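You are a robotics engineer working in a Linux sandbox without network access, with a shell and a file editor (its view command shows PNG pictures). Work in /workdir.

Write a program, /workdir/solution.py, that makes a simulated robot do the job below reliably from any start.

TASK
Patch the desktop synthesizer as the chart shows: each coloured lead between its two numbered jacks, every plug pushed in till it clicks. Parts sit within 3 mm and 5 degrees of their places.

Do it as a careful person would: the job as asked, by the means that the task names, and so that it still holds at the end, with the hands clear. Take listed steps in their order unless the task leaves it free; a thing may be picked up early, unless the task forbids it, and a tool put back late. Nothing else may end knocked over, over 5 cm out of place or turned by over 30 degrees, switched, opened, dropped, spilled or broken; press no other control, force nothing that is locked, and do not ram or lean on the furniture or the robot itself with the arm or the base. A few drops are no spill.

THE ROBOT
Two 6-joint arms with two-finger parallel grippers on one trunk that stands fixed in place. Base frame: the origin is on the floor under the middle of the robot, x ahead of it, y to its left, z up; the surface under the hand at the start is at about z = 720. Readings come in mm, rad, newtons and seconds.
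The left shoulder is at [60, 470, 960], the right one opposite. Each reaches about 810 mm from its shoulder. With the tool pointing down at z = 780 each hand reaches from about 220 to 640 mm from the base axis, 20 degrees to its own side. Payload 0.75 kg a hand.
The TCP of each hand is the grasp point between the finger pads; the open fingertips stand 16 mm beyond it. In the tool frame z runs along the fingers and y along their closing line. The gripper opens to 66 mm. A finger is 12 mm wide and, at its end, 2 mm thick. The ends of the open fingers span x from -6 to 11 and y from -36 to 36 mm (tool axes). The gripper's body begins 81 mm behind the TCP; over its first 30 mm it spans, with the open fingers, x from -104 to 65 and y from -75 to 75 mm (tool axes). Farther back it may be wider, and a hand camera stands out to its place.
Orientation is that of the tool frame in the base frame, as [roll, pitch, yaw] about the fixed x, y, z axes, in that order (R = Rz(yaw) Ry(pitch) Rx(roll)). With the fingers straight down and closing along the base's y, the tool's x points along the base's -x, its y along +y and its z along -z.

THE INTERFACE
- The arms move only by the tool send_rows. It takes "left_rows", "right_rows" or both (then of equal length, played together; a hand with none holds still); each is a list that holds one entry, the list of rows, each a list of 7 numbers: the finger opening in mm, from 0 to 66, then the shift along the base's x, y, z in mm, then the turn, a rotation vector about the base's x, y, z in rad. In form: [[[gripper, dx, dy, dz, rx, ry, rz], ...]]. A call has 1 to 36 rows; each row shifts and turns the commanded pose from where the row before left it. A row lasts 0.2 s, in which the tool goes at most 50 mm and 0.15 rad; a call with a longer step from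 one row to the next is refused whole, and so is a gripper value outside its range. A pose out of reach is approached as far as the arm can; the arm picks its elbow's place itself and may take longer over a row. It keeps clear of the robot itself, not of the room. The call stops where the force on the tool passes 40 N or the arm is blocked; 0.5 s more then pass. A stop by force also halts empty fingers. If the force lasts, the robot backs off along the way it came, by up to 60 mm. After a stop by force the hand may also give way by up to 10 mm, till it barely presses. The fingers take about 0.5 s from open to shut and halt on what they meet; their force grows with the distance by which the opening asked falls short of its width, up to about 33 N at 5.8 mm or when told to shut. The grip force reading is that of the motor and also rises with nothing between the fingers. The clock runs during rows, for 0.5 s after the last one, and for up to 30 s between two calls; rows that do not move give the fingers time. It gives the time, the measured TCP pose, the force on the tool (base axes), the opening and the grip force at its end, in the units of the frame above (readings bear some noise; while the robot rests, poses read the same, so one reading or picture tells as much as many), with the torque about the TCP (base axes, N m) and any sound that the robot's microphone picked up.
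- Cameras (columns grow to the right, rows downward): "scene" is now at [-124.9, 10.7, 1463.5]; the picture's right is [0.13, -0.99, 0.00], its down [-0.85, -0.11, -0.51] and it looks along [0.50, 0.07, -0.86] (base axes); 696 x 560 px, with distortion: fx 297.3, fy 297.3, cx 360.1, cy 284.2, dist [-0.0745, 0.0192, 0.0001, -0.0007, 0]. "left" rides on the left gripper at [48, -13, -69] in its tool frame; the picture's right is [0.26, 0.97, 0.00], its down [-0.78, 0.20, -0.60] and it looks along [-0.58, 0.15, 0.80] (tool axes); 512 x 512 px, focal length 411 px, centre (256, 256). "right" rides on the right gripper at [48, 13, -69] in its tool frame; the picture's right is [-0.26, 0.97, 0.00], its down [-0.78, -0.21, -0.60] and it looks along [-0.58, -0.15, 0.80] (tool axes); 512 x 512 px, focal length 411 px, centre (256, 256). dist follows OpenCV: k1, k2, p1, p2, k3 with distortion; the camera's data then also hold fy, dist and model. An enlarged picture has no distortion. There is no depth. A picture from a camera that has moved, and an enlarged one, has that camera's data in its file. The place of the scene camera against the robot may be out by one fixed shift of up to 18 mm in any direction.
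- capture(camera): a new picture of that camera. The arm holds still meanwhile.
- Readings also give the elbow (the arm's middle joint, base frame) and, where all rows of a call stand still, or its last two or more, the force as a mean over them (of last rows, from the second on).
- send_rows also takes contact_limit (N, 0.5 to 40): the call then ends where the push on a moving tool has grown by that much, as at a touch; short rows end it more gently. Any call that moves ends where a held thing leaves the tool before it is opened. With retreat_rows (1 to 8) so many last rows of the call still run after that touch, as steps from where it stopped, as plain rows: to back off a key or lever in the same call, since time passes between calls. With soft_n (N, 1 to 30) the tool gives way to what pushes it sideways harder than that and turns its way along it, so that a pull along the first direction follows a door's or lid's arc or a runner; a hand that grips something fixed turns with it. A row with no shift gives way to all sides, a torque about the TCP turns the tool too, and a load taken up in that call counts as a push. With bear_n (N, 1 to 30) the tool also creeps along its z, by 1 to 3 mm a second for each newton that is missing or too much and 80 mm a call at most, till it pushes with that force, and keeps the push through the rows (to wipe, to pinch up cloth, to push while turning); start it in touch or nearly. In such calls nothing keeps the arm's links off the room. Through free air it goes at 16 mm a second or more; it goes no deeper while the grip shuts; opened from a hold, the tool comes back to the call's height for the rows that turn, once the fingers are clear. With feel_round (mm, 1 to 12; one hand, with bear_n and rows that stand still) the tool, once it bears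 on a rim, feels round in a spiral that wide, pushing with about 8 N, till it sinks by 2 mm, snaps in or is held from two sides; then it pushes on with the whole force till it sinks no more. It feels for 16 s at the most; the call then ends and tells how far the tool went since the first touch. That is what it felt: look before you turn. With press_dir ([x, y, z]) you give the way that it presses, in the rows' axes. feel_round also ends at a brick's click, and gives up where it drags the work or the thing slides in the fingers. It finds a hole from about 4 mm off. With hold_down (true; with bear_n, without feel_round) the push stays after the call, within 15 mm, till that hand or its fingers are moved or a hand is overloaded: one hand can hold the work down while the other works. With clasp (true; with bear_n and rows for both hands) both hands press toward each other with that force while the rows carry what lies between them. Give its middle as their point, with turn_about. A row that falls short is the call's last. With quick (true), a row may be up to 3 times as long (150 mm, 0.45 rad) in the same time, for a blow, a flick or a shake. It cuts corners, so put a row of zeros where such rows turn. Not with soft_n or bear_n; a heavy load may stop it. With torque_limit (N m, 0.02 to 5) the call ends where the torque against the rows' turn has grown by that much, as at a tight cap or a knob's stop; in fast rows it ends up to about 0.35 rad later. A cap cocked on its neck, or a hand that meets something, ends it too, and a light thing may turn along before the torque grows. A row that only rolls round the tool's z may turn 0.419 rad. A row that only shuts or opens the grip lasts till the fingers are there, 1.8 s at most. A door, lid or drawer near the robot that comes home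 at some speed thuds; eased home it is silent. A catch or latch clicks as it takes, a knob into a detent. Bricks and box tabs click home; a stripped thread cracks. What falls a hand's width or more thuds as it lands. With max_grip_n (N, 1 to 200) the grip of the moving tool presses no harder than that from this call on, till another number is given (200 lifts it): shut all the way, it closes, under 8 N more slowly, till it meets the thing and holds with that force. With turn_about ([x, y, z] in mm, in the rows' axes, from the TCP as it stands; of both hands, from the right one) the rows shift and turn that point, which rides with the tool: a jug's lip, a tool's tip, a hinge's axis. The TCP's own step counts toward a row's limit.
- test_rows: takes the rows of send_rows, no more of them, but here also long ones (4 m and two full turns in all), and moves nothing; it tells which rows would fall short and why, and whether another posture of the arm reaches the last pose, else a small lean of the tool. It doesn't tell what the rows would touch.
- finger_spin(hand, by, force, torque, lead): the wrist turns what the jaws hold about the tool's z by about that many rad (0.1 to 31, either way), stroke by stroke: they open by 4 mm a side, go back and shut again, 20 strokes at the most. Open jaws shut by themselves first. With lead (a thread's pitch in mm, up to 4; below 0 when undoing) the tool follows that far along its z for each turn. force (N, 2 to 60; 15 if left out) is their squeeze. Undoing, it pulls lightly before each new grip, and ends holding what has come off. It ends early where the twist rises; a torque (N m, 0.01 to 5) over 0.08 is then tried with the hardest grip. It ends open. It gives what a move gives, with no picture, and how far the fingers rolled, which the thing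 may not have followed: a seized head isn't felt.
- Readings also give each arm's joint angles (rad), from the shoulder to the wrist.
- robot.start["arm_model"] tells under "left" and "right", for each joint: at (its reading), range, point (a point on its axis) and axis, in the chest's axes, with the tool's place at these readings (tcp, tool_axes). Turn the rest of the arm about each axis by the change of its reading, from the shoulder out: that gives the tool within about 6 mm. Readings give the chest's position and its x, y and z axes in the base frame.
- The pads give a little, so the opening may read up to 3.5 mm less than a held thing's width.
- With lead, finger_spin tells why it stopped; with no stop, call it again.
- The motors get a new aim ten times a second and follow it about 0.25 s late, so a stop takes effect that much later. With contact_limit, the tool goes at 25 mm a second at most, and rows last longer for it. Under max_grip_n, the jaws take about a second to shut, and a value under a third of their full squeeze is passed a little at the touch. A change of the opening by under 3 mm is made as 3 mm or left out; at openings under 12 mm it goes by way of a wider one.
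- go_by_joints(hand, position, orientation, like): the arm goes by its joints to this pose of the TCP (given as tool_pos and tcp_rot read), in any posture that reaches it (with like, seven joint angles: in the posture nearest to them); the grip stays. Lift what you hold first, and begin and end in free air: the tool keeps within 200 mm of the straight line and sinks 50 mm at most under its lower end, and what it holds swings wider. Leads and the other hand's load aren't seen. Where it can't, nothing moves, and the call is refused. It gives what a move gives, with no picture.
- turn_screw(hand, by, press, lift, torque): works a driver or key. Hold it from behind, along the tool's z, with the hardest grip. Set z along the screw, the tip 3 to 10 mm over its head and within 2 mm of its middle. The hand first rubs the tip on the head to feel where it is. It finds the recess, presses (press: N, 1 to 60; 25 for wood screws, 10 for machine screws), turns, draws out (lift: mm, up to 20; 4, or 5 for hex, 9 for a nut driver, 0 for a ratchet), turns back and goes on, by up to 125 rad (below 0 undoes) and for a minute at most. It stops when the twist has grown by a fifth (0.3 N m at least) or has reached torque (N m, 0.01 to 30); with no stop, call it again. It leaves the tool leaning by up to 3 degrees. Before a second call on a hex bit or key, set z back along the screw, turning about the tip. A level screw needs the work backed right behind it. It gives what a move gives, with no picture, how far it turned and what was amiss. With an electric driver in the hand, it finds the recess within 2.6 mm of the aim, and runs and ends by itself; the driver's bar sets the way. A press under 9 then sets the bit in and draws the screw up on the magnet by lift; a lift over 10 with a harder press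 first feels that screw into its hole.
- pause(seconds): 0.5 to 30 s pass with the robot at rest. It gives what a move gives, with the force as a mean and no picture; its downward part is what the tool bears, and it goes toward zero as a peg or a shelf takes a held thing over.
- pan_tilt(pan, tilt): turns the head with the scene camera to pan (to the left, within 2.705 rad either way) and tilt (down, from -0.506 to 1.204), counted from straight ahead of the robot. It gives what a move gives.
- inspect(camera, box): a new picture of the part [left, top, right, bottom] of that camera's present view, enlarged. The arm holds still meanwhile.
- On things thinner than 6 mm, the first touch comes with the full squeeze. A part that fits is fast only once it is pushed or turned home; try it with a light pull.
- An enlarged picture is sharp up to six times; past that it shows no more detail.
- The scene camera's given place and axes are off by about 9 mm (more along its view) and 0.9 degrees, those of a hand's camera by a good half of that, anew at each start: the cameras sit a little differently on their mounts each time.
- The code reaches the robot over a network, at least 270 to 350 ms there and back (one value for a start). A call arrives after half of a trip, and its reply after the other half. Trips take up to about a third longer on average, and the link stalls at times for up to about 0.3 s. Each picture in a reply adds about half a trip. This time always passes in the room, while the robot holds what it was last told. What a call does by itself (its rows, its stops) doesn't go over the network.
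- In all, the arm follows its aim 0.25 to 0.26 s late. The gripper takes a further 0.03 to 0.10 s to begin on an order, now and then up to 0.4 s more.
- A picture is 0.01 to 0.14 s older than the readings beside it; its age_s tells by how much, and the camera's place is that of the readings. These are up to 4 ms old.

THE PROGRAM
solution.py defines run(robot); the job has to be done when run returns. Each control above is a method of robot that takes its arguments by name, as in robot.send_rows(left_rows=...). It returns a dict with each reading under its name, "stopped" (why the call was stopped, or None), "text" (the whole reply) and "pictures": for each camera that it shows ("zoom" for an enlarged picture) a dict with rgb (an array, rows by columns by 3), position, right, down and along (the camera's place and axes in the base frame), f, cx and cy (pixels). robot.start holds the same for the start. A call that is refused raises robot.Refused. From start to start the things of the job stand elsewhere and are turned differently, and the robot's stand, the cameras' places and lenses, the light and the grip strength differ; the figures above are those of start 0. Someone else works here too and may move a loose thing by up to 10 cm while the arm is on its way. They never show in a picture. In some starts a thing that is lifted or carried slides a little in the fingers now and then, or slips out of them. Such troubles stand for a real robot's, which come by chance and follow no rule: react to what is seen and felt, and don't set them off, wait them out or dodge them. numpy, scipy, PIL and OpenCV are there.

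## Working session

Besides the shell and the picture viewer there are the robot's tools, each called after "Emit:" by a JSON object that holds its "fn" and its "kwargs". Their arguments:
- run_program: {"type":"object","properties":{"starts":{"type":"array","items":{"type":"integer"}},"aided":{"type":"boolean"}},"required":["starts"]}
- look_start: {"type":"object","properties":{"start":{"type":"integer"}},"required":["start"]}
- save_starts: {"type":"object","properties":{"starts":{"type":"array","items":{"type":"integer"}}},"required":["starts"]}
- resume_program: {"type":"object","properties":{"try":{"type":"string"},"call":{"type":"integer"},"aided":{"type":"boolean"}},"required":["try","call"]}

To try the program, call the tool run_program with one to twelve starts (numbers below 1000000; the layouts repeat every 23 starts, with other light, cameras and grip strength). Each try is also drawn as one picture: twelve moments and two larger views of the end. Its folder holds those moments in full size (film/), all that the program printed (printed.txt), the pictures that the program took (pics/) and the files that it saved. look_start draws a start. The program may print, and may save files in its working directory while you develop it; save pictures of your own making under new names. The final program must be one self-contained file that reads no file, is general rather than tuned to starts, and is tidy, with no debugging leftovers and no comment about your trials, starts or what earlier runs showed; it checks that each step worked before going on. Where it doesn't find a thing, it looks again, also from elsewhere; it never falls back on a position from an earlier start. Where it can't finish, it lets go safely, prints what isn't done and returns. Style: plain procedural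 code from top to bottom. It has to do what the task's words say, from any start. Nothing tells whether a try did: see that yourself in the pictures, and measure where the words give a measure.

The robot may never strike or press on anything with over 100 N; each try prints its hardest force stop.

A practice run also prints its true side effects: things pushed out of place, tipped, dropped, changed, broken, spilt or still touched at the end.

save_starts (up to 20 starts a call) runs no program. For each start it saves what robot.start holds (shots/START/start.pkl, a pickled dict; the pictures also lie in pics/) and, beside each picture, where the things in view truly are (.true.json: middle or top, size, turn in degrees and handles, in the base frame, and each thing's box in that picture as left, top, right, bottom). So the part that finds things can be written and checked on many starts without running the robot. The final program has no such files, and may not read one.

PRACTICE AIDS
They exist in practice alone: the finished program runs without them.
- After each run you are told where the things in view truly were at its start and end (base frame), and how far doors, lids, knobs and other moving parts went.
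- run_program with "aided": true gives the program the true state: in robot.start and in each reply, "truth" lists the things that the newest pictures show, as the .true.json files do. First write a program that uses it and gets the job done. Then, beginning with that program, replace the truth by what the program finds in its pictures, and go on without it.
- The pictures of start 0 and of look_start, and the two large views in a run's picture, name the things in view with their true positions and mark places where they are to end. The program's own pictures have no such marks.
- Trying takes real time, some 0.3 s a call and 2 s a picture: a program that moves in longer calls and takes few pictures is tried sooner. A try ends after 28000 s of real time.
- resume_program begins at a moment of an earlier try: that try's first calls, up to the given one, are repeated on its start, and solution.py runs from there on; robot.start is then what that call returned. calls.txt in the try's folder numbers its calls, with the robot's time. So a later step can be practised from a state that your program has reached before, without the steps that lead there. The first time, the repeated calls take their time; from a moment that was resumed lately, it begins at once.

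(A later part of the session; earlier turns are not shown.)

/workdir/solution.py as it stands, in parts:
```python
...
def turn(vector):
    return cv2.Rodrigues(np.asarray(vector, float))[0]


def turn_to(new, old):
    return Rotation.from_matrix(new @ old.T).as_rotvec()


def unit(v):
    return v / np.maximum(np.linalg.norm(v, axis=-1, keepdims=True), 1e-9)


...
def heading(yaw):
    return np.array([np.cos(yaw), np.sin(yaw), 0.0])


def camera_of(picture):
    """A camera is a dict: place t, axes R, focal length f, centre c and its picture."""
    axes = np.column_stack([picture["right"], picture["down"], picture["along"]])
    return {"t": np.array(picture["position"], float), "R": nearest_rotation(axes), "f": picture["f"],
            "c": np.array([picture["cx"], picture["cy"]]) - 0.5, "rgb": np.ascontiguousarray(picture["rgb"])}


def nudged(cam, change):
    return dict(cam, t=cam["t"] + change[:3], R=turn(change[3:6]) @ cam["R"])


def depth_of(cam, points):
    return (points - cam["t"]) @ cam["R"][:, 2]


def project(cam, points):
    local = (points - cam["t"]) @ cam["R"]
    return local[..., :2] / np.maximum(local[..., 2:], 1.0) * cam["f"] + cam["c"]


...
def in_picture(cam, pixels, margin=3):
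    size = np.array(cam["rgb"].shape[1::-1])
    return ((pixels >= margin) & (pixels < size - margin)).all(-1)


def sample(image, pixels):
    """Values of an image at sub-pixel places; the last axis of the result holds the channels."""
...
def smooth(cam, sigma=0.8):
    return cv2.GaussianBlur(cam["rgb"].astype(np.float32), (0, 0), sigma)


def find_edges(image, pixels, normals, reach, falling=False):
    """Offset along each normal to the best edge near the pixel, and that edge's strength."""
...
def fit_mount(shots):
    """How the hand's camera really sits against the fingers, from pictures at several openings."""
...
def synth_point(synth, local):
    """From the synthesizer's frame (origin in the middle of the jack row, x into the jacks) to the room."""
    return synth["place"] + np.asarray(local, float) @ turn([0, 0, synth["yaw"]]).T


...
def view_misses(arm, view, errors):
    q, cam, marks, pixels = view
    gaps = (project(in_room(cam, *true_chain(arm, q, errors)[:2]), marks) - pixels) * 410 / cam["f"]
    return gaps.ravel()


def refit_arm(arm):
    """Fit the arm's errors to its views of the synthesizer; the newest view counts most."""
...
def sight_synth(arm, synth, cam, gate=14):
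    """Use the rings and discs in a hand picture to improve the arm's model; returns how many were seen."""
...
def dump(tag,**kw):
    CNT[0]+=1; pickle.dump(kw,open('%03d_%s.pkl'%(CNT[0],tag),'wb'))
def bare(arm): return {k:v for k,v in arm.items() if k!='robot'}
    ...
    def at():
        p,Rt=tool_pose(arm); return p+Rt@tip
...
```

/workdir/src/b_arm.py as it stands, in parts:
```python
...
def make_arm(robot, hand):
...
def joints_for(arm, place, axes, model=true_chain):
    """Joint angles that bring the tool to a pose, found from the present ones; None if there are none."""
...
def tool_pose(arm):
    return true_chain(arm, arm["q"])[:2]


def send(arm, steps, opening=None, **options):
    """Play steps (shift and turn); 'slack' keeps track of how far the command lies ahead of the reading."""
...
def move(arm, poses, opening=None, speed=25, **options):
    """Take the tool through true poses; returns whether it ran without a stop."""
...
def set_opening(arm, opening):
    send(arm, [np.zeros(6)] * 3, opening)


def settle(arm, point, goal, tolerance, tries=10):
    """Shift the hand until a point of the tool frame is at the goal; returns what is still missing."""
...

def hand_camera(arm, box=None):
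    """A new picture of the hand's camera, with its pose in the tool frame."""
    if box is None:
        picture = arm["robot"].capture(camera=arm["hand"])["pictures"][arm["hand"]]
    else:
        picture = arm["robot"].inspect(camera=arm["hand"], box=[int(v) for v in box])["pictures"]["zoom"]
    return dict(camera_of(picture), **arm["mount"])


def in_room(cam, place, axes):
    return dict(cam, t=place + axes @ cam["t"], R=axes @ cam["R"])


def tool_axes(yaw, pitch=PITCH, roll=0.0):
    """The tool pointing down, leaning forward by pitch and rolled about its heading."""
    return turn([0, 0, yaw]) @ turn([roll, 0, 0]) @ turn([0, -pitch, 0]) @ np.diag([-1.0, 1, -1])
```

View /workdir/pics/v.png

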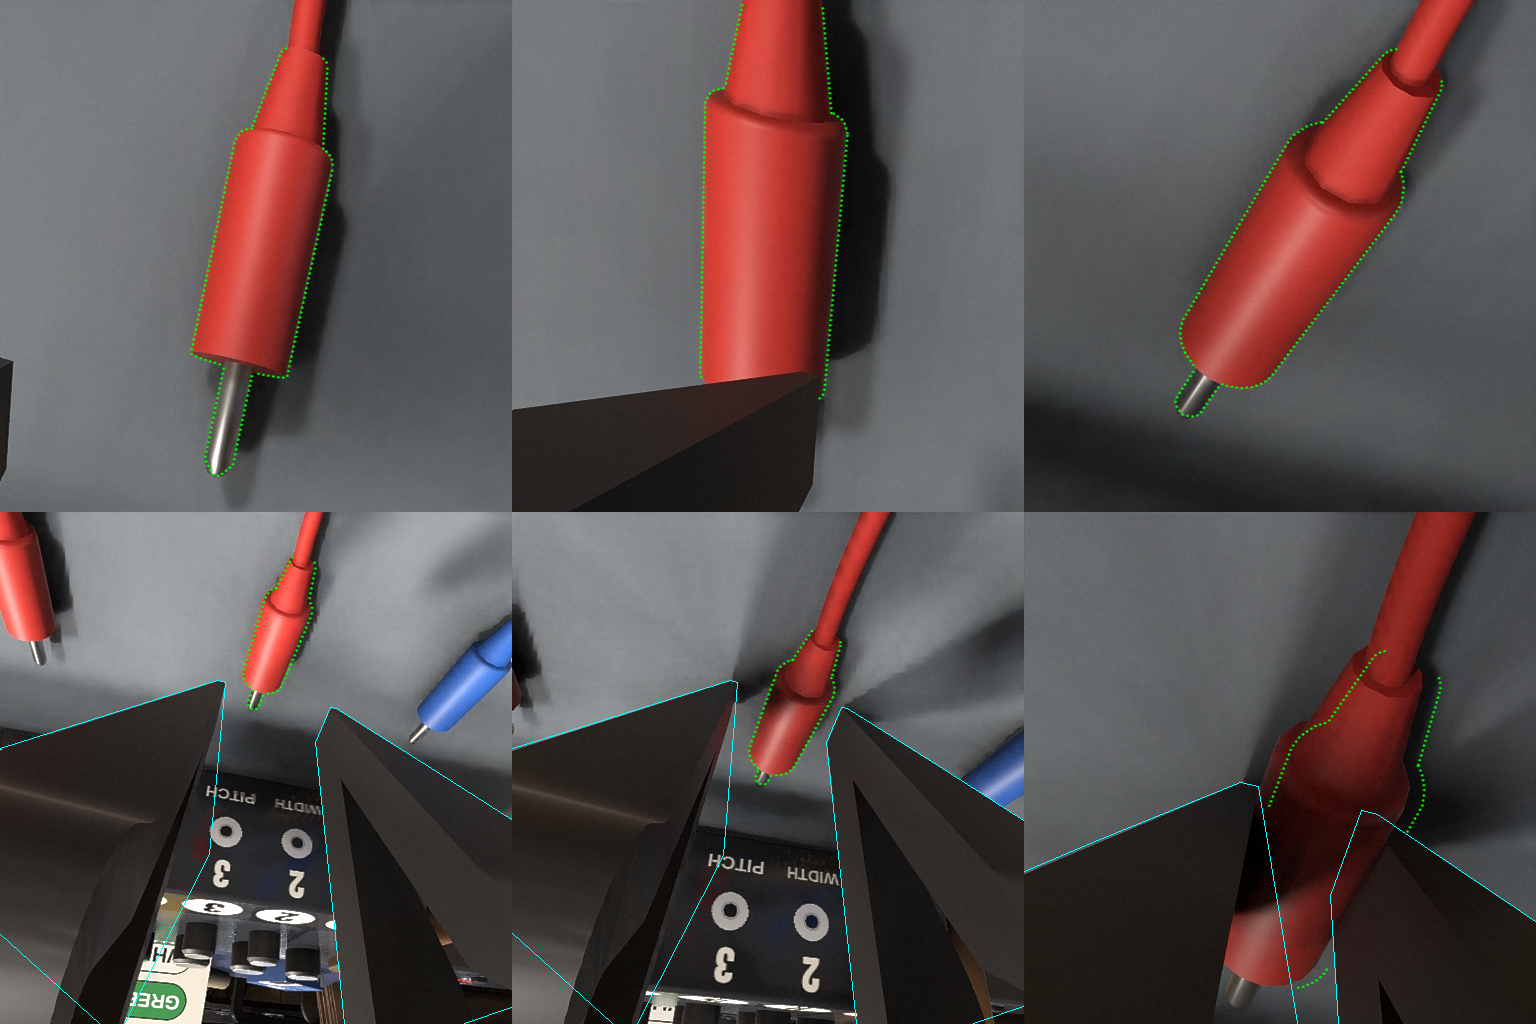

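```bash
cd /workdir && cat > src/_head.py <<'EOF'
import cv2
import numpy as np
from scipy.optimize import least_squares
from scipy.spatial.transform import Rotation

# The synthesizer, in its own frame: 16 jack rings on the front and a number disc on top above each.
JACK_HEIGHT = 30.0
JACKS = np.array([[0.0, (7.5 - k) * 28.0, 0.0] for k in range(16)])
MARKS = np.vstack([JACKS, JACKS + [12.1, 0, 24.7]])
MARK_SIZES = np.repeat([12.0, 21.4], 16)
CASE = np.array([[0.0, -247, -30], [107, 247, 36]])

# A plug, along its own x from the middle of its body: (station, radius) of boot, body, pin and cable end.
PLUG_PROFILE = [[(-23, 2.8), (-13, 4.5)], [(-13.1, 4.9), (-12.8, 5.7), (-12, 6), (13.1, 6)],
                [(13, 1.77), (25.1, 1.77), (26.8, 0.45)], [(-35, 2.6), (-23, 2.1)]]
PLUG_RADIUS, PLUG_SHOULDER, PLUG_TIP = 6.0, 13.1, 26.8

# The hand, in the tool frame: the outline of one fingertip at zero opening, and the corners of what is behind it.
FINGER_OUTLINE = np.array([[11.0, 12.5, -8], [6.1, 1.45, 16.5], [6.35, -0.2, 16], [-3.45, -0.25, 16], [-12.45, 2.3, -8]])
HAND_CORNERS = np.array([[x, y * side, z] for side in (1, -1) for x, y, z in
                         [(6, 12, 16), (-4, 12, 16), (11, 23, -8), (-13, 14, -8), (65, 30, -60), (20, 70, -81)]])
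PITCH = np.radians(20)

# Likely sizes of an arm's errors: joint offsets, sag, base shift, tool shift, tool turn.
ERROR_SIZES = np.r_[0.02, 0.02, 0.02, 0.05, 0.04, 0.07, [0.01] * 4, [15.0] * 3, [2.0] * 3, [0.007] * 3]


EOF
cat > src/d_plug.py <<'EOF'
# ---------------------------------------------------------------- measuring a plug

def plug_parts():
    angles = np.linspace(0, 2 * np.pi, 24, endpoint=False)
    return [np.array([[station, radius * np.cos(a), radius * np.sin(a)] for station, radius in part for a in angles])
            for part in PLUG_PROFILE]


def plug_at(place, yaw):
    """A plug is a dict: place t of its body's middle and axes R, with x towards the pin."""
    return {"t": np.array(place, float), "R": turn([0, 0, yaw])}


def yaw_of(plug):
    return np.arctan2(plug["R"][1, 0], plug["R"][0, 0])


def plug_pixels(cam, plug, local):
    return project(cam, plug["t"] + local @ plug["R"].T)


def plug_outline(cam, plug):
    """The part of a plug's outline that the fingers leave free: points in its own frame, pixels, outward normals."""
    parts, scale = plug_parts(), cam["f"] / depth_of(cam, plug["t"])
    shapes = [plug_pixels(cam, plug, part).astype(np.float32) for part in parts]
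    covered = np.zeros(cam["rgb"].shape[:2], np.uint8)
    for shape in shapes + cam.get("fingers", []):
        cv2.fillConvexPoly(covered, cv2.convexHull((shape * 16).astype(np.int32)), 255, shift=4)
    found = []
    for part, shape in zip(parts[:3], shapes):
        ring = cv2.convexHull(shape, returnPoints=False)[:, 0]
        ring = np.r_[ring, ring[0]]
        sides = np.diff(shape[ring], axis=0)
        way = np.r_[0, np.cumsum(np.linalg.norm(sides, axis=1))]
        stops = np.arange(0.01, way[-1], 0.7 * scale)
        points = np.column_stack([np.interp(stops, way, column) for column in part[ring].T])
        found.append(np.c_[points, unit(sides[:, ::-1] * [1, -1])[np.searchsorted(way, stops) - 1]])
    points, normals = np.split(np.vstack(found), [3], axis=1)
    pixels = plug_pixels(cam, plug, points)
    beside = sample(covered, pixels + np.array([1.5, 1.5 + 0.6 * scale])[:, None, None] * normals)
    free = (beside == 0).all((0, 2)) & in_picture(cam, pixels)
    return points[free], pixels[free], normals[free]


def fit_plug(cams, plug, sizes, reaches=(1.5, 0.8, 0.5)):
    """Fit a plug's pose to the edges in the pictures; also returns the share of its outline that was found."""
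    images, change = [np.log(smooth(cam) + 15) for cam in cams], np.zeros(6)
    for reach in reaches:
        seen, total = [], 0
        for cam, image in zip(cams, images):
            points, pixels, normals = plug_outline(cam, nudged(plug, change))
            scale = cam["f"] / depth_of(cam, plug["t"])
            offset, strength = find_edges(image, pixels, normals, max(reach * scale, 1.5))
            good, total = strength > 0.03, total + len(points)
            seen.append((cam, points[good], (pixels + offset[:, None] * normals)[good], normals[good], scale))

        def misses(scaled):
            guess = nudged(plug, scaled * sizes)
            gaps = [((plug_pixels(cam, guess, points) - at) * normals).sum(1) / scale for cam, points, at, normals, scale in seen]
            return np.r_[np.concatenate(gaps) / (0.3 * reach), scaled]

        fit = least_squares(misses, change / sizes, loss="soft_l1", max_nfev=15)
        change = fit.x * sizes
    return nudged(plug, change), np.sum(np.abs(fit.fun[:-6]) < 1.7) / max(total, 30)
EOF
cat > src/f_hands.py <<'EOF'
# ---------------------------------------------------------------- handling a plug

def in_synth(synth, points):
    return (points - synth["place"]) @ turn([0, 0, synth["yaw"]])


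def jack_plug(synth, jack, gap=0.0):
    """The pose of a plug in front of a jack, gap mm short of home."""
    return plug_at(synth_point(synth, JACKS[jack] - [PLUG_SHOULDER + gap, 0, 0]), synth["yaw"])


def can_take(arm, synth, place, axes):
    """Whether the arm can hold this pose with room to spare in elbow and wrist, and clear of the synthesizer."""
    corners = in_synth(synth, place + HAND_CORNERS @ axes.T)
    if ((corners > CASE[0] - 1) & (corners < CASE[1] + 1)).all(1).any():
        return False
    q = joints_for(arm, place, axes)
    return q is not None and q[2] > 0.62 and abs(q[4]) > 0.2 and (np.abs(q[[3, 5]]) < 2.9).all()


def grips_for(arm, synth, plug):
    """The tool poses in which the arm can take a plug by its body, with the fingertips just over the board."""
    side = arm["side"]
    for pitch, roll in np.radians([(20, 0), (12, 0), (20, -10 * side), (28, -10 * side), (20, 10 * side), (3, 0)]):
        axes = tool_axes(yaw_of(plug), pitch, roll)
        drop = max(-(axes @ corner)[2] for corner in [(6.35, 7, 16), (6.35, -7, 16)]) - (PLUG_RADIUS - 0.8)
        point = np.array([2.0, 0, (drop + 2 * axes[2, 0]) / -axes[2, 2]])
        place = plug["t"] - (1 + 12 * max(PITCH - pitch, 0)) * plug["R"][:, 0] - axes @ point
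        if can_take(arm, synth, place, axes):
            yield place, axes


def in_hand(plug, place, axes):
    return {"t": axes.T @ (plug["t"] - place), "R": axes.T @ plug["R"]}


def tool_for(held, goal, roll=0.0):
    """The tool pose that brings a held plug to a level pose, rolled about the plug's axis."""
    along = held["R"][:, 0]
    up = unit(np.cross(along, [0, 1, 0]))
    axes = goal["R"] @ turn([roll, 0, 0]) @ np.array([along, np.cross(up, along), up])
    return goal["t"] - axes @ held["t"], axes


def plugging_pose(arm, synth, held, jack, filled):
    """A tool pose in which the arm can push the held plug home, or None; it leans further where there is room."""
    side = arm["side"]
    for roll in [0, -9, 9, -17] + ([] if jack - side in filled else [-27]):
        place, axes = tool_for(held, jack_plug(synth, jack), np.radians(roll * side))
        if can_take(arm, synth, place, axes) and joints_for(arm, place + 22 * heading(synth["yaw"]), axes) is not None:
            return place, axes
    return None


def glide(arm, pose, offsets, opening=None):
    """Approach a pose through offsets in short steps, making up for the arm's lag; returns the last miss."""
    for k, offset in enumerate(offsets[1:]):
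        place, axes = tool_pose(arm)
        lag = np.r_[pose[0] + offsets[k] - place, turn_to(pose[1], axes) * (k == 0)] * (0.9 if k < 2 else 0.55)
        send(arm, [(np.r_[offset - offsets[k], 0, 0, 0] + np.clip(lag, -12, 12)) / 2] * 2, opening)
    return pose[0] + offsets[-1] - tool_pose(arm)[0]


def raised(pose, by):
    return pose[0] + [0, 0, by], pose[1]


def press(arm, direction, force, rows=6, **options):
    """Push along a direction with a steady force; returns whether a click was heard."""
    reply = send(arm, [np.zeros(6)] * rows, bear_n=force, press_dir=[float(v) for v in direction], **options)
    return any(word in str(reply.get("heard", "")) for word in ("snap", "click"))


def park(arm):
    place, axes = tool_pose(arm)
    rest = np.array([300.0, 430 * arm["side"], 1030]), tool_axes(0, 0)
    move(arm, [(place + [-10, 0, 60], axes), rest] if place[2] < 900 else [rest], speed=40)
EOF
python3 - <<'EOF'
import re
s=open('/workdir/src/b_arm.py').read()
s=s.replace('''    return dict(camera_of(picture), **arm["mount"])
''','''    cam = dict(camera_of(picture), **arm["mount"])
    tip, base = FINGER_OUTLINE[[1, 3, 2]], np.vstack([FINGER_OUTLINE[[0, 4]], [11, 3.5, -8]])
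    finger = np.vstack([tip, tip + 2.4 * (base - tip)]) + [0, arm["width"] / 2, 0]
    return dict(cam, fingers=[project(cam, finger), project(cam, finger * [1, -1, 1])])
''')
s=re.sub(r'def settle.*?\n\n\ndef hand_camera','def hand_camera',s,flags=re.S)
open('/workdir/src/b_arm.py','w').write(s)
EOF
cat > dev/t4.py <<'EOF'
CH=dict(orange=(10,13),red=(3,6),green=(7,12),blue=(5,9),white=(14,16),yellow=(1,2),purple=(11,15))
def calibrate(arm,synth):
    sg=arm['side']; at=lambda *l: synth_point(synth,l)
    move(arm,[(at(-110,sg*200,130),tool_axes(0))],66)
    cam=hand_camera(arm); print('first',sight_synth(arm,synth,cam,80))
    move(arm,[(at(-110,sg*200,40),tool_axes(0,0))],66)
    shots=[(hand_camera(arm),arm['width'])]; set_opening(arm,44); shots.append((hand_camera(arm),arm['width']))
    old=arm['mount']; arm['mount'],ok=fit_mount(shots); print('mount',arm['mount']['t']-old['t'],ok)
    arm['views']=[(q,dict(c,**arm['mount']),m,p) for q,c,m,p in arm['views']]; refit_arm(arm)
    for l,R in [((-110,sg*180,100),tool_axes(0)),((-20,sg*170,90),tool_axes(0,0)),((-60,sg*150,25),tool_axes(0,0.5)),((-40,sg*90,50),tool_axes(0,PITCH,-sg*0.2))]:
        if not move(arm,[(at(*l),R)],66): print('skip'); continue
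        cam=hand_camera(arm); e=arm['errors']; n=sight_synth(arm,synth,cam,40)
        print('view',n,'before %.2f'%np.abs(view_misses(arm,arm['views'][-1],e)).mean(),'after',[round(float(np.abs(view_misses(arm,v,arm['errors'])).mean()),2) for v in arm['views']])
    park(arm)
def tr(robot,box):
    r=robot.inspect(camera='scene',box=box); return camera_of(r['pictures']['zoom']),r['truth']
def survey(robot):
    a,ta=tr(robot,[165,200,365,361]); b,tb=tr(robot,[355,200,555,361])
    T={(t['name'],tuple(t['centre'])):t for t in ta+tb}; T=list(T.values())
    dump('scene',cams=[a,b],truth=T); return T
def tplug(t): return plug_at(t['centre'],np.radians(t['yaw']+90))
def near(T,colour,p):
    c=[t for t in T if t['name'].startswith(colour+' synth plug')]
    return min(c,key=lambda t:np.linalg.norm(np.array(t['centre'])-p)) if c else None
def shot(arm,tag,colour,p,**kw):
    cam=hand_camera(arm); T=LAST['truth']; t=near(T,colour,p)
    dump(tag,cam=cam,arm=bare(arm),colour=colour,truth=t,**kw); return cam,t
LAST={}
def do(arm,synth,colour,plug,jack,filled):
    grip=next(grips_for(arm,synth,plug))
    move(arm,[raised(grip,120),raised(grip,50)],40,speed=35)
    cam,t=shot(arm,'hover',colour,plug['t'],plug=plug); n=sight_synth(arm,synth,cam); c1=in_room(cam,*tool_pose(arm))
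    if t is None or np.linalg.norm(t['centre']-plug['t'])>4: print('MOVED',t); return False
    move(arm,[raised(grip,18)],24)
    cam,t=shot(arm,'low',colour,plug['t'],plug=plug); n2=sight_synth(arm,synth,cam); c2=in_room(cam,*tool_pose(arm))
    plug,ok=fit_plug([c1,c2],plug,np.array([3,3,1,0.03,0.03,0.1]))
    print(' lying',n,n2,plug['t'],plug['R'][:,0],'ok %.2f'%ok,t and (t['centre'],t['yaw'],t['tilt']))
    grip=next(grips_for(arm,synth,plug),grip)
    miss=glide(arm,grip,np.outer([18,12,7,3.5,1.5,0],[0,0,1]))
    held=in_hand(plug,*tool_pose(arm)); set_opening(arm,0)
    held['t'][1]=0; a=held['R'][:,0]; held['R']=turn(np.cross(a,unit(a*[1,0,1])))@held['R']
    cam,t=shot(arm,'grasped',colour,plug['t'],held=held)
    h1,ok=fit_plug([cam],held,np.array([1,0.5,1,0.01,0.04,0.01]))
    print(' grasp miss',miss,'w',arm['width'],'held',held['t'],held['R'][:,0],'fit',h1['t'],h1['R'][:,0],'ok %.2f'%ok)
    pose=plugging_pose(arm,synth,held,jack,filled); fw=heading(synth['yaw']); up=np.array([0,0,1.])
    look=(pose[0]-35*fw+55*up,pose[1])
    move(arm,[raised(tool_pose(arm),50),look],speed=15)
    cam,t=shot(arm,'look',colour,look[0],held=held,h1=h1); n=sight_synth(arm,synth,cam)
    h2,ok=fit_plug([cam],held,np.array([1,0.5,1,0.01,0.04,0.01]))
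    p,R=tool_pose(arm); print(' look',n,'w',arm['width'],'fit',h2['t'],h2['R'][:,0],'ok %.2f'%ok,'room',p+R@h2['t'],t and (t['centre'],t['yaw'],t['tilt']))
    if arm['width']<8: print('LOST'); return False
    held=h2; pose=plugging_pose(arm,synth,held,jack,filled) or pose
    offs=[-(13.7+d)*fw+z*up for d,z in [(24,14),(18,10),(13,6.5),(9,3.7),(6,1.8),(3.5,0.7),(1,0)]]
    move(arm,[(pose[0]+offs[0],pose[1])],speed=15); miss=glide(arm,pose,offs)
    def st():
        p,R=tool_pose(arm); return in_synth(synth,p+R@(held['t']+PLUG_TIP*held['R'][:,0]))-JACKS[jack]
    def rot(): return np.degrees(turn_to(tool_pose(arm)[1],pose[1]))
    print(' pre',st(),rot())
    snap=press(arm,fw,5); print(' touch',st(),arm['force'],snap)
    if st()[0]<3:
        snap=press(arm,fw,8,feel_round=4); print(' feel',st(),rot(),arm['force'],snap,LAST['stopped'])
    for f in (10,14,18,22,26,30):
        if snap: break
        snap=press(arm,fw,f,10,soft_n=2); print(' push',f,st(),rot(),arm['force'],snap,str(LAST['stopped'])[:60])
    send(arm,[np.zeros(6)]*2); print(' rest',st(),arm['force'])
    set_opening(arm,20); print(' open',st(),arm['force'])
    p,R=tool_pose(arm); move(arm,[(p-R[:,2]*35,R)],speed=12)
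    cam,t=shot(arm,'out',colour,pose[0],jack=jack); print(' RESULT',colour,jack+1,snap,t and (t['centre'],t['yaw'],t['tilt']))
    return snap
def run(robot):
    for name in ('send_rows','capture'):
        def wrap(f):
            def g(**k):
                r=f(**k); LAST.clear(); LAST.update(r)
                if r.get('heard'): print('   heard',r['heard'])
                if r.get('stopped'): print('   stopped',r['stopped'][:110])
                return r
            return g
        setattr(robot,name,wrap(getattr(robot,name)))
    arms=[make_arm(robot,h) for h in ('left','right')]
    pl=[t['centre'] for t in robot.start['truth'] if 'synth plug' in t['name']]
    x0=pl[0][0]; y0=max(p[1] for p in pl)-392
    synth=dict(place=np.array([x0+71,y0,778.]),yaw=0.)
    for a in arms: park(a)
    r=robot.pan_tilt(pan=0.0,tilt=0.9); dump('wide',cams=[tr(robot,[160,120,560,442])[0]],synth=synth)
    robot.pan_tilt(pan=float(np.arctan2(y0,x0+150)),tilt=float(np.arctan2(690,x0+125)))
    dump('chart',cams=[tr(robot,[270,130,450,275])[0]],synth=synth)
    for a in arms: calibrate(a,synth)
    filled={}
    for colour,js in CH.items():
        js=[j-1 for j in js]
        for attempt in range(4):
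            todo=[j for j in js if j not in filled]
            if not todo: break
            T=survey(robot)
            loose=[tplug(t) for t in T if t['name'].startswith(colour+' synth plug') and t['centre'][2]<768]
            print(colour,[(p['t'],round(np.degrees(yaw_of(p)))) for p in loose])
            if not loose: break
            opts=[]
            for j in todo:
                J=jack_plug(synth,j)['t']; loose.sort(key=lambda p:np.linalg.norm(p['t']-J))
                opts.append((np.linalg.norm(loose[-1]['t']-J),j,loose[0]))
            _,jack,plug=min(opts,key=lambda o:o[0])
            able=[a for a in sorted(arms,key=lambda a:-a['side']*(plug['t'][1]+jack_plug(synth,jack)['t'][1])) for g in list(grips_for(a,synth,plug))[:1] if plugging_pose(a,synth,in_hand(plug,*g),jack,filled)]
            if not able: print('NO ARM',colour,jack+1); break
            print('==',colour,jack+1,able[0]['hand'])
            if do(able[0],synth,colour,plug,jack,filled): filled[jack]=colour
            park(able[0])
    survey(robot); print('filled',len(filled))
EOF
cat > dev/mk.sh <<'EOF'
#!/bin/bash
cd /workdir; (cat src/_head.py; for f in src/[a-z]_*.py; do cat $f; echo; echo; done; for f in "$@"; do cat dev/$f.py; done) > solution.py; python3 -m py_compile solution.py; rm -rf __pycache__
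EOF
chmod +x dev/mk.sh; dev/mk.sh dbg t4
```

```text
(no output)
```

Emit:
{"fn": "run_program", "kwargs": {"starts": [2], "aided": true}}

```text
start 2: the program crashed; ended at 724 s after 417 calls; force stops 27, the hardest at 40 N; side effects: none; picture: runs/018_start2/film.png
truly, at the start (base frame, mm): yellow synth plug middle [354.0, 322.0, 754.0], turned -90.0 degrees; yellow synth plug middle [354.0, 258.0, 754.0], turned -90.0 degrees; red synth plug middle [354.0, 82.0, 754.0], turned -90.0 degrees; red synth plug middle [354.0, 18.0, 754.0], turned -90.0 degrees; blue synth plug middle [354.0, 202.0, 754.0], turned -90.0 degrees; blue synth plug middle [354.0, 138.0, 754.0], turned -90.0 degrees; green synth plug middle [354.0, -158.0, 754.0], turned -90.0 degrees; green synth plug middle [354.0, -222.0, 754.0], turned -90.0 degrees; orange synth plug middle [354.0, -38.0, 754.0], turned -90.0 degrees; orange synth plug middle [354.0, -102.0, 754.0], turned -90.0 degrees; purple synth plug middle [354.0, -398.0, 754.0], turned -90.0 degrees; purple synth plug middle [354.0, -462.0, 754.0], turned -90.0 degrees; white synth plug middle [354.0, -278.0, 754.0], turned -90.0 degrees; white synth plug middle [354.0, -342.0, 754.0], turned -90.0 degrees; blue synth lead middle [269.0, 170.0, 751.0]; red synth lead middle [269.0, 50.0, 751.0]
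truly, at the end (base frame, mm): yellow synth plug middle [354.0, 322.0, 754.0], turned -90.0 degrees; yellow synth plug middle [354.0, 258.0, 754.0], turned -90.0 degrees; red synth plug middle [413.0, 84.0, 778.0], turned -90.0 degrees; red synth plug middle [408.0, -1.0, 776.0], turned -84.0 degrees; blue synth plug middle [413.0, -84.0, 778.0], turned -90.0 degrees; blue synth plug middle [406.0, 27.0, 777.0], turned -87.0 degrees; green synth plug middle [397.0, -168.0, 754.0], turned 101.0 degrees; green synth plug middle [394.0, -150.0, 757.0], turned 51.0 degrees; orange synth plug middle [406.0, -195.0, 777.0], turned -91.0 degrees; orange synth plug middle [412.0, -112.0, 778.0], turned -90.0 degrees; purple synth plug middle [354.0, -398.0, 754.0], turned -90.0 degrees; purple synth plug middle [354.0, -462.0, 754.0], turned -90.0 degrees; white synth plug middle [353.0, -278.0, 754.0], turned -90.0 degrees; white synth plug middle [354.0, -342.0, 754.0], turned -90.0 degrees; white synth lead middle [269.0, -310.0, 751.0]; orange synth lead middle [334.0, -155.0, 769.0]
se ([406.0, 28.0, 776.0], -89.0, 96)
blue [(array([390., -36., 755.]), -38)]
== blue 9 right
 lying 6 4 [389.27 -35.34 755.14] [ 0.82 -0.57 -0.06] ok 0.56 ([390.0, -36.0, 755.0], -128.0, 83)
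 grasp miss [0.61 0.89 0.17] w 10.5 held [ 1.15  0.   12.26] [-0.91  0.    0.41] fit [ 1.5   0.01 11.91] [-0.9  -0.    0.43] ok 1.00
 look 3 w 10.5 fit [ 1.42 -0.04 12.22] [-0.9  -0.    0.43] ok 0.88 room [376.72 -85.05 824.76] ([377.0, -85.0, 825.0], -91.0, 88)
 pre [-1.03  0.36 -0.24] [-0.69 -0.05  0.12]
 touch [ 1.73  1.28 -1.04] [-12.6 -14.3   8. ] False
   stopped stopped in row 6 (right hand): it sank and bears again, or is held from two sides; the commanded pose is now t
 feel [10.26  0.13 -2.17] [-1.94  3.21  0.85] [-3.7 -5.9 -0.3] False stopped in row 6 (right hand): it sank and bears again, or is held from two sides; the commanded pose is now the measured one
 push 10 [13.38  0.46 -3.11] [-2.62  4.43  1.21] [-21.1 -17.5   6. ] False None
   heard snap
 push 14 [15.3   0.78 -3.43] [-2.68  4.82  1.6 ] [-19.   -8.2   6.6] True None
 rest [15.27  0.8  -3.4 ] [-18.2  -7.6   5.3]
 open [19.71  2.26 -1.64] [-10.9  -2.6   1.4]
 RESULT blue 9 True ([413.0, -84.0, 778.0], -89.0, 91)
blue []
white [(array([ 353., -278.,  754.]), 0), (array([ 354., -342.,  754.]), 0)]
== white 16 right
Traceback (most recent call last):
  File "solution.py", line 634, in run
    if do(able[0],synth,colour,plug,jack,filled): filled[jack]=colour
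       ~~^^^^^^^^^^^^^^^^^^^^^^^^^^^^^^^^^^^^^^^
  File "solution.py", line 563, in do
    plug,ok=fit_plug([c1,c2],plug,np.array([3,3,1,0.03,0.03,0.1]))
            ~~~~~~~~^^^^^^^^^^^^^^^^^^^^^^^^^^^^^^^^^^^^^^^^^^^^^^
  File "solution.py", line 426, in fit_plug
    offset, strength = find_edges(image, pixels, normals, max(reach * scale, 1.5))
                       ~~~~~~~~~~^^^^^^^^^^^^^^^^^^^^^^^^^^^^^^^^^^^^^^^^^^^^^^^^^
  File "solution.py", line 102, in find_edges
    values = sample(image, pixels[:, None] + steps[:, None] * normals[:, None])
  File "solution.py", line 92, in sample
    return values.reshape(grid.size // 2, -1)[:len(flat)].reshape(*pixels.shape[:-1], -1)
           ~~~~~~~~~~~~~~~~~~~~~~~~~~~~~~~~~~~~~~~~~~~~~~~~~~~~~~^^^^^^^^^^^^^^^^^^^^^^^^
ValueError: cannot reshape array of size 0 into shape (0,29,newaxis)
```

```bash
cd /workdir && cut -c1-230 runs/018_start2/printed.txt | sed 's/; the commanded pose.*//; s/stopped in row . (\(left\|right\) hand): //g' | head -170
```

```text
first 7
mount [-2.68  0.06  4.34] 0.8402777777777778
view 8 before 1.99 after [0.14, 0.16]
view 8 before 4.00 after [0.19, 0.19, 0.16]
view 7 before 2.02 after [0.28, 0.29, 0.2, 0.17]
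view 8 before 2.62 after [0.31, 0.36, 0.22, 0.21, 0.21]
first 8
mount [-9.18  0.3  -5.54] 0.8333333333333334
view 8 before 0.62 after [0.09, 0.1]
view 5 before 2.36 after [0.13, 0.11, 0.07]
view 6 before 2.34 after [0.23, 0.19, 0.1, 0.17]
view 6 before 1.04 after [0.28, 0.21, 0.11, 0.25, 0.3]
orange [(array([354., -38., 754.]), 0), (array([ 354., -102.,  754.]), 0)]
== orange 10 right
 lying 6 3 [ 354.38 -101.91  753.99] [ 1.   -0.02 -0.04] ok 0.67 ([354.0, -102.0, 754.0], -90.0, 90)
 grasp miss [0.06 0.58 0.71] w 10.5 held [ 0.71  0.   11.78] [-0.93 -0.    0.37] fit [ 1.2   0.04 12.2 ] [-0.94 -0.    0.35] ok 0.74
 look 2 w 10.5 fit [ 1.61  0.15 11.09] [-0.94 -0.    0.35] ok 0.94 room [ 369.3  -116.99  821.17] ([370.0, -117.0, 821.0], -89.0, 92)
 pre [-1.77 -0.41 -0.75] [-0.44  0.52 -0.04]
 touch [ 0.61  0.91 -1.62] [-12.3 -11.5   7.5] False
   heard snap
   stopped it sank and bears again, or is held from two sides
 feel [12.63  0.37 -0.2 ] [-1.9   2.35  1.2 ] [-0.9 -2.7  0.7] True it sank and bears again, or is held from two sides
 rest [12.61  0.33 -0.16] [-1.7 -1.8  0.4]
 open [13.45 -0.2   0.06] [3.  3.2 0.8]
 RESULT orange 10 True ([410.0, -112.0, 778.0], -89.0, 90)
orange [(array([355., -38., 754.]), 12)]
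== orange 13 right
 lying 6 2 [354.1  -38.28 756.89] [ 0.98  0.19 -0.08] ok 0.59 ([355.0, -38.0, 754.0], -78.0, 90)
 grasp miss [1.56 2.06 2.12] w 10.5 held [-1.45  0.   11.12] [-0.91  0.    0.41] fit [-1.47  0.12 13.77] [-0.92 -0.02  0.4 ] ok 0.75
 look 4 w 10.5 fit [-0.99  0.51 12.13] [-0.93 -0.01  0.36] ok 0.69 room [ 376.16 -193.53  829.54] ([378.0, -195.0, 828.0], -90.0, 94)
 pre [-1.67  0.49 -0.39] [-0.05  0.35 -0.02]
 touch [-1.22  1.06 -1.75] [-11.8  -8.9   4.5] False
   stopped it sank and bears again, or is held from two sides
 feel [ 4.9   0.66 -2.43] [-1.36  2.59  0.68] [-1.3 -0.8  1.8] False it sank and bears again, or is held from two sides
 push 10 [ 5.21  0.82 -3.47] [-1.91  3.93  0.66] [-21.5 -12.5   6.2] False None
 push 14 [ 5.43  0.68 -3.6 ] [-2.01  4.33  1.15] [-24.3 -11.5   9. ] False None
 push 18 [ 5.72  0.72 -3.71] [-2.43  4.54  1.65] [-26.1  -9.4   7.1] False None
 push 22 [10.04  0.63 -4.54] [-2.59  4.93  1.94] [-31.5 -12.3   6.6] False None
   stopped stopped in row 10 (right hand): the force on the tool passed its limit at 40 N (the readings are from after th
 push 26 [20.35  0.78 -5.59] [-2.69  5.5   1.67] [-0.8 -0.9  3.8] False stopped in row 10 (right hand): the force on the tool passed
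   stopped the force on the tool passed its limit at 40 N (the readings are from after the
 push 30 [20.11  0.02 -6.39] [-3.24  7.08 -0.27] [2.  2.5 3.2] False the force on the tool passed 
 rest [20.13  0.   -6.33] [0.8 2.1 4.2]
 open [18.86  0.42 -6.77] [ 0.2  0.  -1. ]
 RESULT orange 13 False ([405.0, -196.0, 776.0], -90.0, 94)
orange []
red [(array([354.,  82., 754.]), 0), (array([354.,  18., 754.]), 0)]
== red 3 left
 lying 4 3 [355.62  81.66 752.49] [ 1.    0.01 -0.01] ok 0.67 ([354.0, 82.0, 754.0], -90.0, 90)
 grasp miss [ 0.06 -0.06  0.03] w 10.5 held [ 0.97  0.   12.39] [-0.94  0.    0.35] fit [ 1.01  0.18 12.64] [-0.94  0.    0.33] ok 0.87
 look 1 w 10.5 fit [ 1.05  0.07 12.14] [-0.94  0.01  0.33] ok 0.77 room [371.88  88.59 820.04] ([371.0, 89.0, 821.0], -90.0, 90)
 pre [-0.8  -0.76 -0.22] [ 0.32  0.24 -0.24]
 touch [ 2.41 -1.13 -1.24] [-12.8  13.9   6.9] False
   stopped it sank and bears again, or is held from two sides
 feel [10.25 -0.66 -1.33] [ 0.67  3.09 -0.5 ] [-1.9  0.6  1.6] False it sank and bears again, or is held from two sides
   heard snap
 push 10 [14.06 -1.18 -3.12] [ 1.37  4.35 -1.11] [-17.8  16.8   5.7] True None
 rest [14.59 -1.23 -3.08] [-18.1  15.4   4.6]
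 open [19.01 -2.88 -0.58] [-14.7  11.6   3.5]
 RESULT red 3 True ([411.0, 84.0, 778.0], -91.0, 91)
red [(array([355.,  18., 754.]), -8)]
== red 6 left
 lying 5 2 [355.78  17.43 752.81] [ 0.99 -0.15 -0.03] ok 0.80 ([355.0, 18.0, 754.0], -98.0, 90)
 grasp miss [ 0.34  0.45 -0.11] w 10.8 held [ 0.94  0.   12.62] [-0.93 -0.    0.38] fit [ 1.32  0.18 12.38] [-0.93 -0.01  0.36] ok 0.71
 look 8 w 10.8 fit [ 1.73  0.03 11.56] [-0.94 -0.    0.34] ok 0.83 room [395.25   4.54 836.31] ([395.0, 4.0, 837.0], -90.0, 93)
 pre [-0.46  1.03  0.33] [ 0.19 -0.12 -0.02]
 touch [ 2.68 -0.52 -0.88] [-15.   22.1   5.8] False
   stopped it sank and bears again, or is held from two sides
 feel [ 9.71 -0.3  -1.33] [ 2.97  2.83 -2.24] [-5.3 10.3 -0.1] False it sank and bears again, or is held from two sides
   stopped stopped in row 10 (left hand): the force on the tool passed its limit at 40 N (the readings are from after the
 push 10 [10.18 -0.31 -3.76] [ 4.27  4.57 -1.65] [  6.4 -13.9   3.5] False stopped in row 10 (left hand): the force on the tool passed 
   stopped the force on the tool passed its limit at 40 N (the readings are from after the 
 push 14 [10.21 -0.17 -4.14] [ 5.12  5.57 -1.23] [ 0.1 -1.1  2. ] False the force on the tool passed i
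   stopped the force on the tool passed its limit at 40 N (the readings are from after the 
 push 18 [10.3  -0.12 -4.8 ] [ 6.25  6.66 -0.56] [  5.6 -13.    2.6] False the force on the tool passed i
   stopped the force on the tool passed its limit at 40 N (the readings are from after the 
 push 22 [10.31  0.21 -5.43] [7.37 7.74 0.01] [  8.1 -16.2   3.7] False the force on the tool passed i
   stopped the force on the tool passed its limit at 40 N (the readings are from after the 
 push 26 [10.35  0.74 -6.16] [8.62 8.8  0.45] [  9.  -18.3   2.3] False the force on the tool passed i
   stopped the force on the tool passed its limit at 40 N (the readings are from after the 
 push 30 [10.45  1.04 -6.93] [9.77 9.83 0.57] [  7.3 -14.6   2.9] False the force on the tool passed i
 rest [10.35  1.11 -6.95] [ 5.7 -8.8  2.9]
 open [10.59  0.88 -6.89] [-2.6  5.2  0.9]
 RESULT red 6 False ([407.0, 0.0, 777.0], -89.0, 93)
red []
green [(array([ 354., -158.,  754.]), 0), (array([ 354., -222.,  754.]), 0)]
== green 12 right
 lying 5 3 [ 354.9  -157.91  753.64] [ 1.   -0.01 -0.02] ok 0.61 ([354.0, -158.0, 754.0], -90.0, 90)
 grasp miss [-0.77  0.11 -0.48] w 10.8 held [ 1.94  0.   12.6 ] [-0.93 -0.    0.36] fit [ 1.99 -0.1  12.03] [-0.94 -0.01  0.34] ok 0.62
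 look 1 w 10.8 fit [ 1.68 -0.08 12.18] [-0.96  0.    0.29] ok 0.63 room [ 374.31 -169.87  823.22] ([373.0, -170.0, 824.0], -89.0, 94)
 pre [-0.    0.28 -0.49] [ 0.37 -0.04  0.26]
 touch [ 1.48  1.3  -2.54] [-12.5  -9.5   3.9] False
   stopped it sank and bears again, or is held from two sides
 feel [ 8.77  0.09 -3.45] [-0.89  1.71  0.  ] [2.6 2.8 1.1] False it sank and bears again, or is held from two sides
 push 10 [ 9.34 -0.19 -4.65] [-1.72  3.13  0.44] [-24.3 -15.2   9.6] False None
 push 14 [ 9.62 -0.13 -5.07] [-1.98  3.75  0.89] [-16.8  -3.8   4.3] False None
 push 18 [14.19  0.14 -6.3 ] [-2.21  4.38  1.63] [-28.5 -12.6   5.8] False None
 push 22 [17.03  0.22 -6.32] [-2.12  4.61  1.65] [-29.6 -10.6   7.9] False None
   stopped the force on the tool passed its limit at 40 N (the readings are from after the
 push 26 [16.65 -0.1  -6.42] [-2.08  5.01  0.85] [3.4 2.8 3.1] False the force on the tool passed 
   stopped the force on the tool passed its limit at 40 N (the readings are from after the
 push 30 [15.81 -0.56 -7.37] [-3.28  6.45  0.42] [2.3 2.9 3.7] False the force on the tool passed 
 rest [15.84 -0.54 -7.31] [1.8 1.7 2.4]
 open [15.3  -0.12 -7.58] [-0.1 -0.4 -0.3]
 RESULT green 12 False ([406.0, -168.0, 777.0], -89.0, 93)
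green [(array([ 354., -223.,  754.]), 0)]
== green 12 right
 lying 4 4 [ 354.87 -223.39  753.49] [ 1.   -0.01 -0.01] ok 0.72 ([354.0, -223.0, 754.0], -90.0, 90)
 grasp miss [-1.03 -0.75 -1.01] w 10.5 held [ 2.28  0.   13.02] [-0.94 -0.    0.34] fit [ 2.36 -0.09 13.66] [-0.94 -0.    0.34] ok 0.81
 look 5 w 10.5 fit [ 2.23 -0.16 13.88] [-0.95  0.    0.32] ok 0.70 room [ 378.44 -168.32  836.29] ([378.0, -169.0, 837.0], -90.0, 91)
 pre [-14.92  11.64  -2.86] [-0.78  2.09  2.94]
 touch [-14.8   11.62  -3.24] [-20.1  -2.8   5.3] False
   stopped it sank and bears again, or is held from two sides
 feel [0.57 8.9  0.5 ] [0.   1.2  2.31] [-1.6 -0.8 -0.6] False it sank and bears again, or is held from two sides
 push 10 [ 1.8  12.59 -1.68] [-0.49  2.15  2.66] [-17.  -10.7   6. ] False None
 push 14 [ 2.05 14.5  -3.56] [-0.65  2.67  3.36] [-22.1 -11.4   4.8] False None
 push 18 [ 2.03 15.82 -4.65] [-0.92  3.23  3.73] [-25.   -9.9   6.3] False None
 push 22 [ 3.83 16.56 -7.58] [-1.44  4.07  4.39] [-29.7 -11.9   5.5] False None
 push 26 [ 15.75  18.38 -10.38] [-1.58  4.25  5.26] [-34.  -12.3   2.8] False None
   stopped the force on the tool passed its limit at 40 N (the readings are from after the
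 push 30 [ 15.39  18.46 -10.77] [-1.56  4.64  4.45] [2.8 2.9 1.9] False the force on the tool passed 
 rest [ 15.43  18.52 -10.71] [2.7 3.2 0.2]
 open [ 14.21  21.03 -10.79] [1.  3.4 0.1]
 RESULT green 12 False ([405.0, -170.0, 777.0], -84.0, 93)
green [(array([ 394., -152.,  758.]), 49)]
== green 12 right
 lying 4 0 [ 392.59 -153.56  759.84] [ 0.66  0.75 -0.  ] ok 0.23 ([394.0, -152.0, 758.0], -41.0, 69)
 grasp miss [-1.07 -3.47 -2.61] w 10.1 held [ 5.57  0.   13.52] [-0.93 -0.    0.38] fit [ 4.43  0.03 18.2 ] [-0.94 -0.01  0.35] ok 0.65
 look 4 w 10.5 fit [ 4.97  0.   16.17] [-0.93 -0.04  0.35] ok 0.58 room [ 378.62 -170.71  824.99] ([379.0, -171.0, 825.0], -94.0, 92)
 pre [-3.14  3.86 -0.2 ] [-0.33  0.39  0.76]
 touch [-0.29  5.55 -1.13] [-11.2  -7.    3.9] False
   stopped the held thing left the tool
 feel [11.67 -1.57 -0.69] [-1.3   1.61  1.22] [-1.2 -1.9 -0.4] False the held thing left the tool
 push 10 [17.77  1.94 -1.94] [-1.72  2.54  1.52] [-17.2  -8.    7.1] False None
 push 14 [17.61  1.91 -2.38] [-2.05  3.26  1.48] [-24.9 -11.7   8.7] False None
 push 18 [17.66  2.1  -2.57] [-2.08  3.43  1.76] [-32.8 -16.7   9.4] False None
   stopped the force on the tool passed its limit at 40 N (the readings are from after the
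 push 22 [17.06  3.03 -2.76] [-2.1   3.83  1.52] [1.7 2.2 0. ] False the force on the tool passed 
   stopped stopped in row 10 (right hand): the force on the tool passed its limit at 40 N (the readings are from after th
 push 26 [15.72  5.6  -6.28] [-3.31  6.02  1.39] [3.2 4.9 1.4] False stopped in row 10 (right hand): the force on the tool passed
   stopped the force on the tool passed its limit at 40 N (the readings are from after the
 push 30 [14.6   9.4  -9.43] [-3.97  7.92  0.17] [3.3 3.6 0. ] False the force on the tool passed 
 rest [14.53  9.42 -9.38] [ 4.5  5.2 -0.8]
 open [12.79 10.85 -9.73] [-1.7 -1.2 -0.1]
 RESULT green 12 False ([405.0, -177.0, 769.0], -90.0, 113)
green [(array([ 400., -161.,  757.]), 51)]
== green 12 right
 lying 4 3 [ 399.75 -161.34  756.2 ] [0.62 0.78 0.02] ok 0.23 ([400.0, -161.0, 757.0], -37.0, 73)
 grasp miss [ 4.13 -2.24 -0.89] w 10.5 held [ 0.59  0.   13.46] [-0.95 -0.    0.32] fit [-0.19 -0.22 14.71] [-0.96  0.    0.29] ok 0.38
 look 1 w 10.5 fit [ 0.65  0.27 13.26] [-0.95  0.01  0.31] ok 0.33 room [ 375.46 -172.5   827.39] ([377.0, -173.0, 829.0], -54.0, 73)
 pre [-1.18 -0.17 -0.85] [-0.38  0.5   0.03]
 touch [ 0.21  2.38 -3.37] [-12.4  -9.9   4.4] False
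   stopped it sank and bears again, or is held from two sides
 feel [21.04 -5.26  4.1 ] [-1.02  2.24  0.74] [2.7 3.  0. ] False it sank and bears again, or is held from two sides
 push 10 [20.99 -3.62  2.84] [-1.53  2.74  0.59] [-22.9 -13.5   8.6] False None
 push 14 [20.9  -3.58  2.56] [-1.66  3.25  0.66] [-16.7  -3.7   5.7] False None
   stopped stopped in row 10 (right hand): the force on the tool passed its limit at 40 N (the readings are from after th
 push 18 [20.01 -3.2   2.38] [-1.97  4.32  0.67] [3.  1.8 2. ] False stopped in row 10 (right hand): the force on the tool passed
   stopped the force on the tool passed its limit at 40 N (the readings are from after the
 push 22 [19.44  0.34  1.26] [-2.87  5.88  0.83] [4.  4.4 4.8] False the force on the tool passed 
   stopped stopped in row 10 (right hand): the force on the tool passed its limit at 40 N (the readings are from after th
 push 26 [18.63  6.48  0.45] [-4.04  8.39  0.99] [5.  5.6 3.4] False stopped in row 10 (right hand): the force on the tool passed
   stopped the force on the tool passed its limit at 40 N (the readings are from after the
 push 30 [17.36 12.87 -0.51] [-5.06 10.43  1.23] [4.8 5.2 3.2] False the force on the tool passed 
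 rest [17.36 12.87 -0.51] [4.9 5.2 1.9]
 open [17.3  13.06 -0.45] [3.8 2.9 1.5]
 RESULT green 12 False ([397.0, -169.0, 754.0], 101.0, 90)
blue [(array([354., 202., 754.]), 0), (array([354., 138., 754.]), 0)]
== blue 5 left
 lying 4 2 [356.82 138.18 751.5 ] [ 1.   -0.    0.01] ok 0.59 ([354.0, 138.0, 754.0], -90.0, 90)
```

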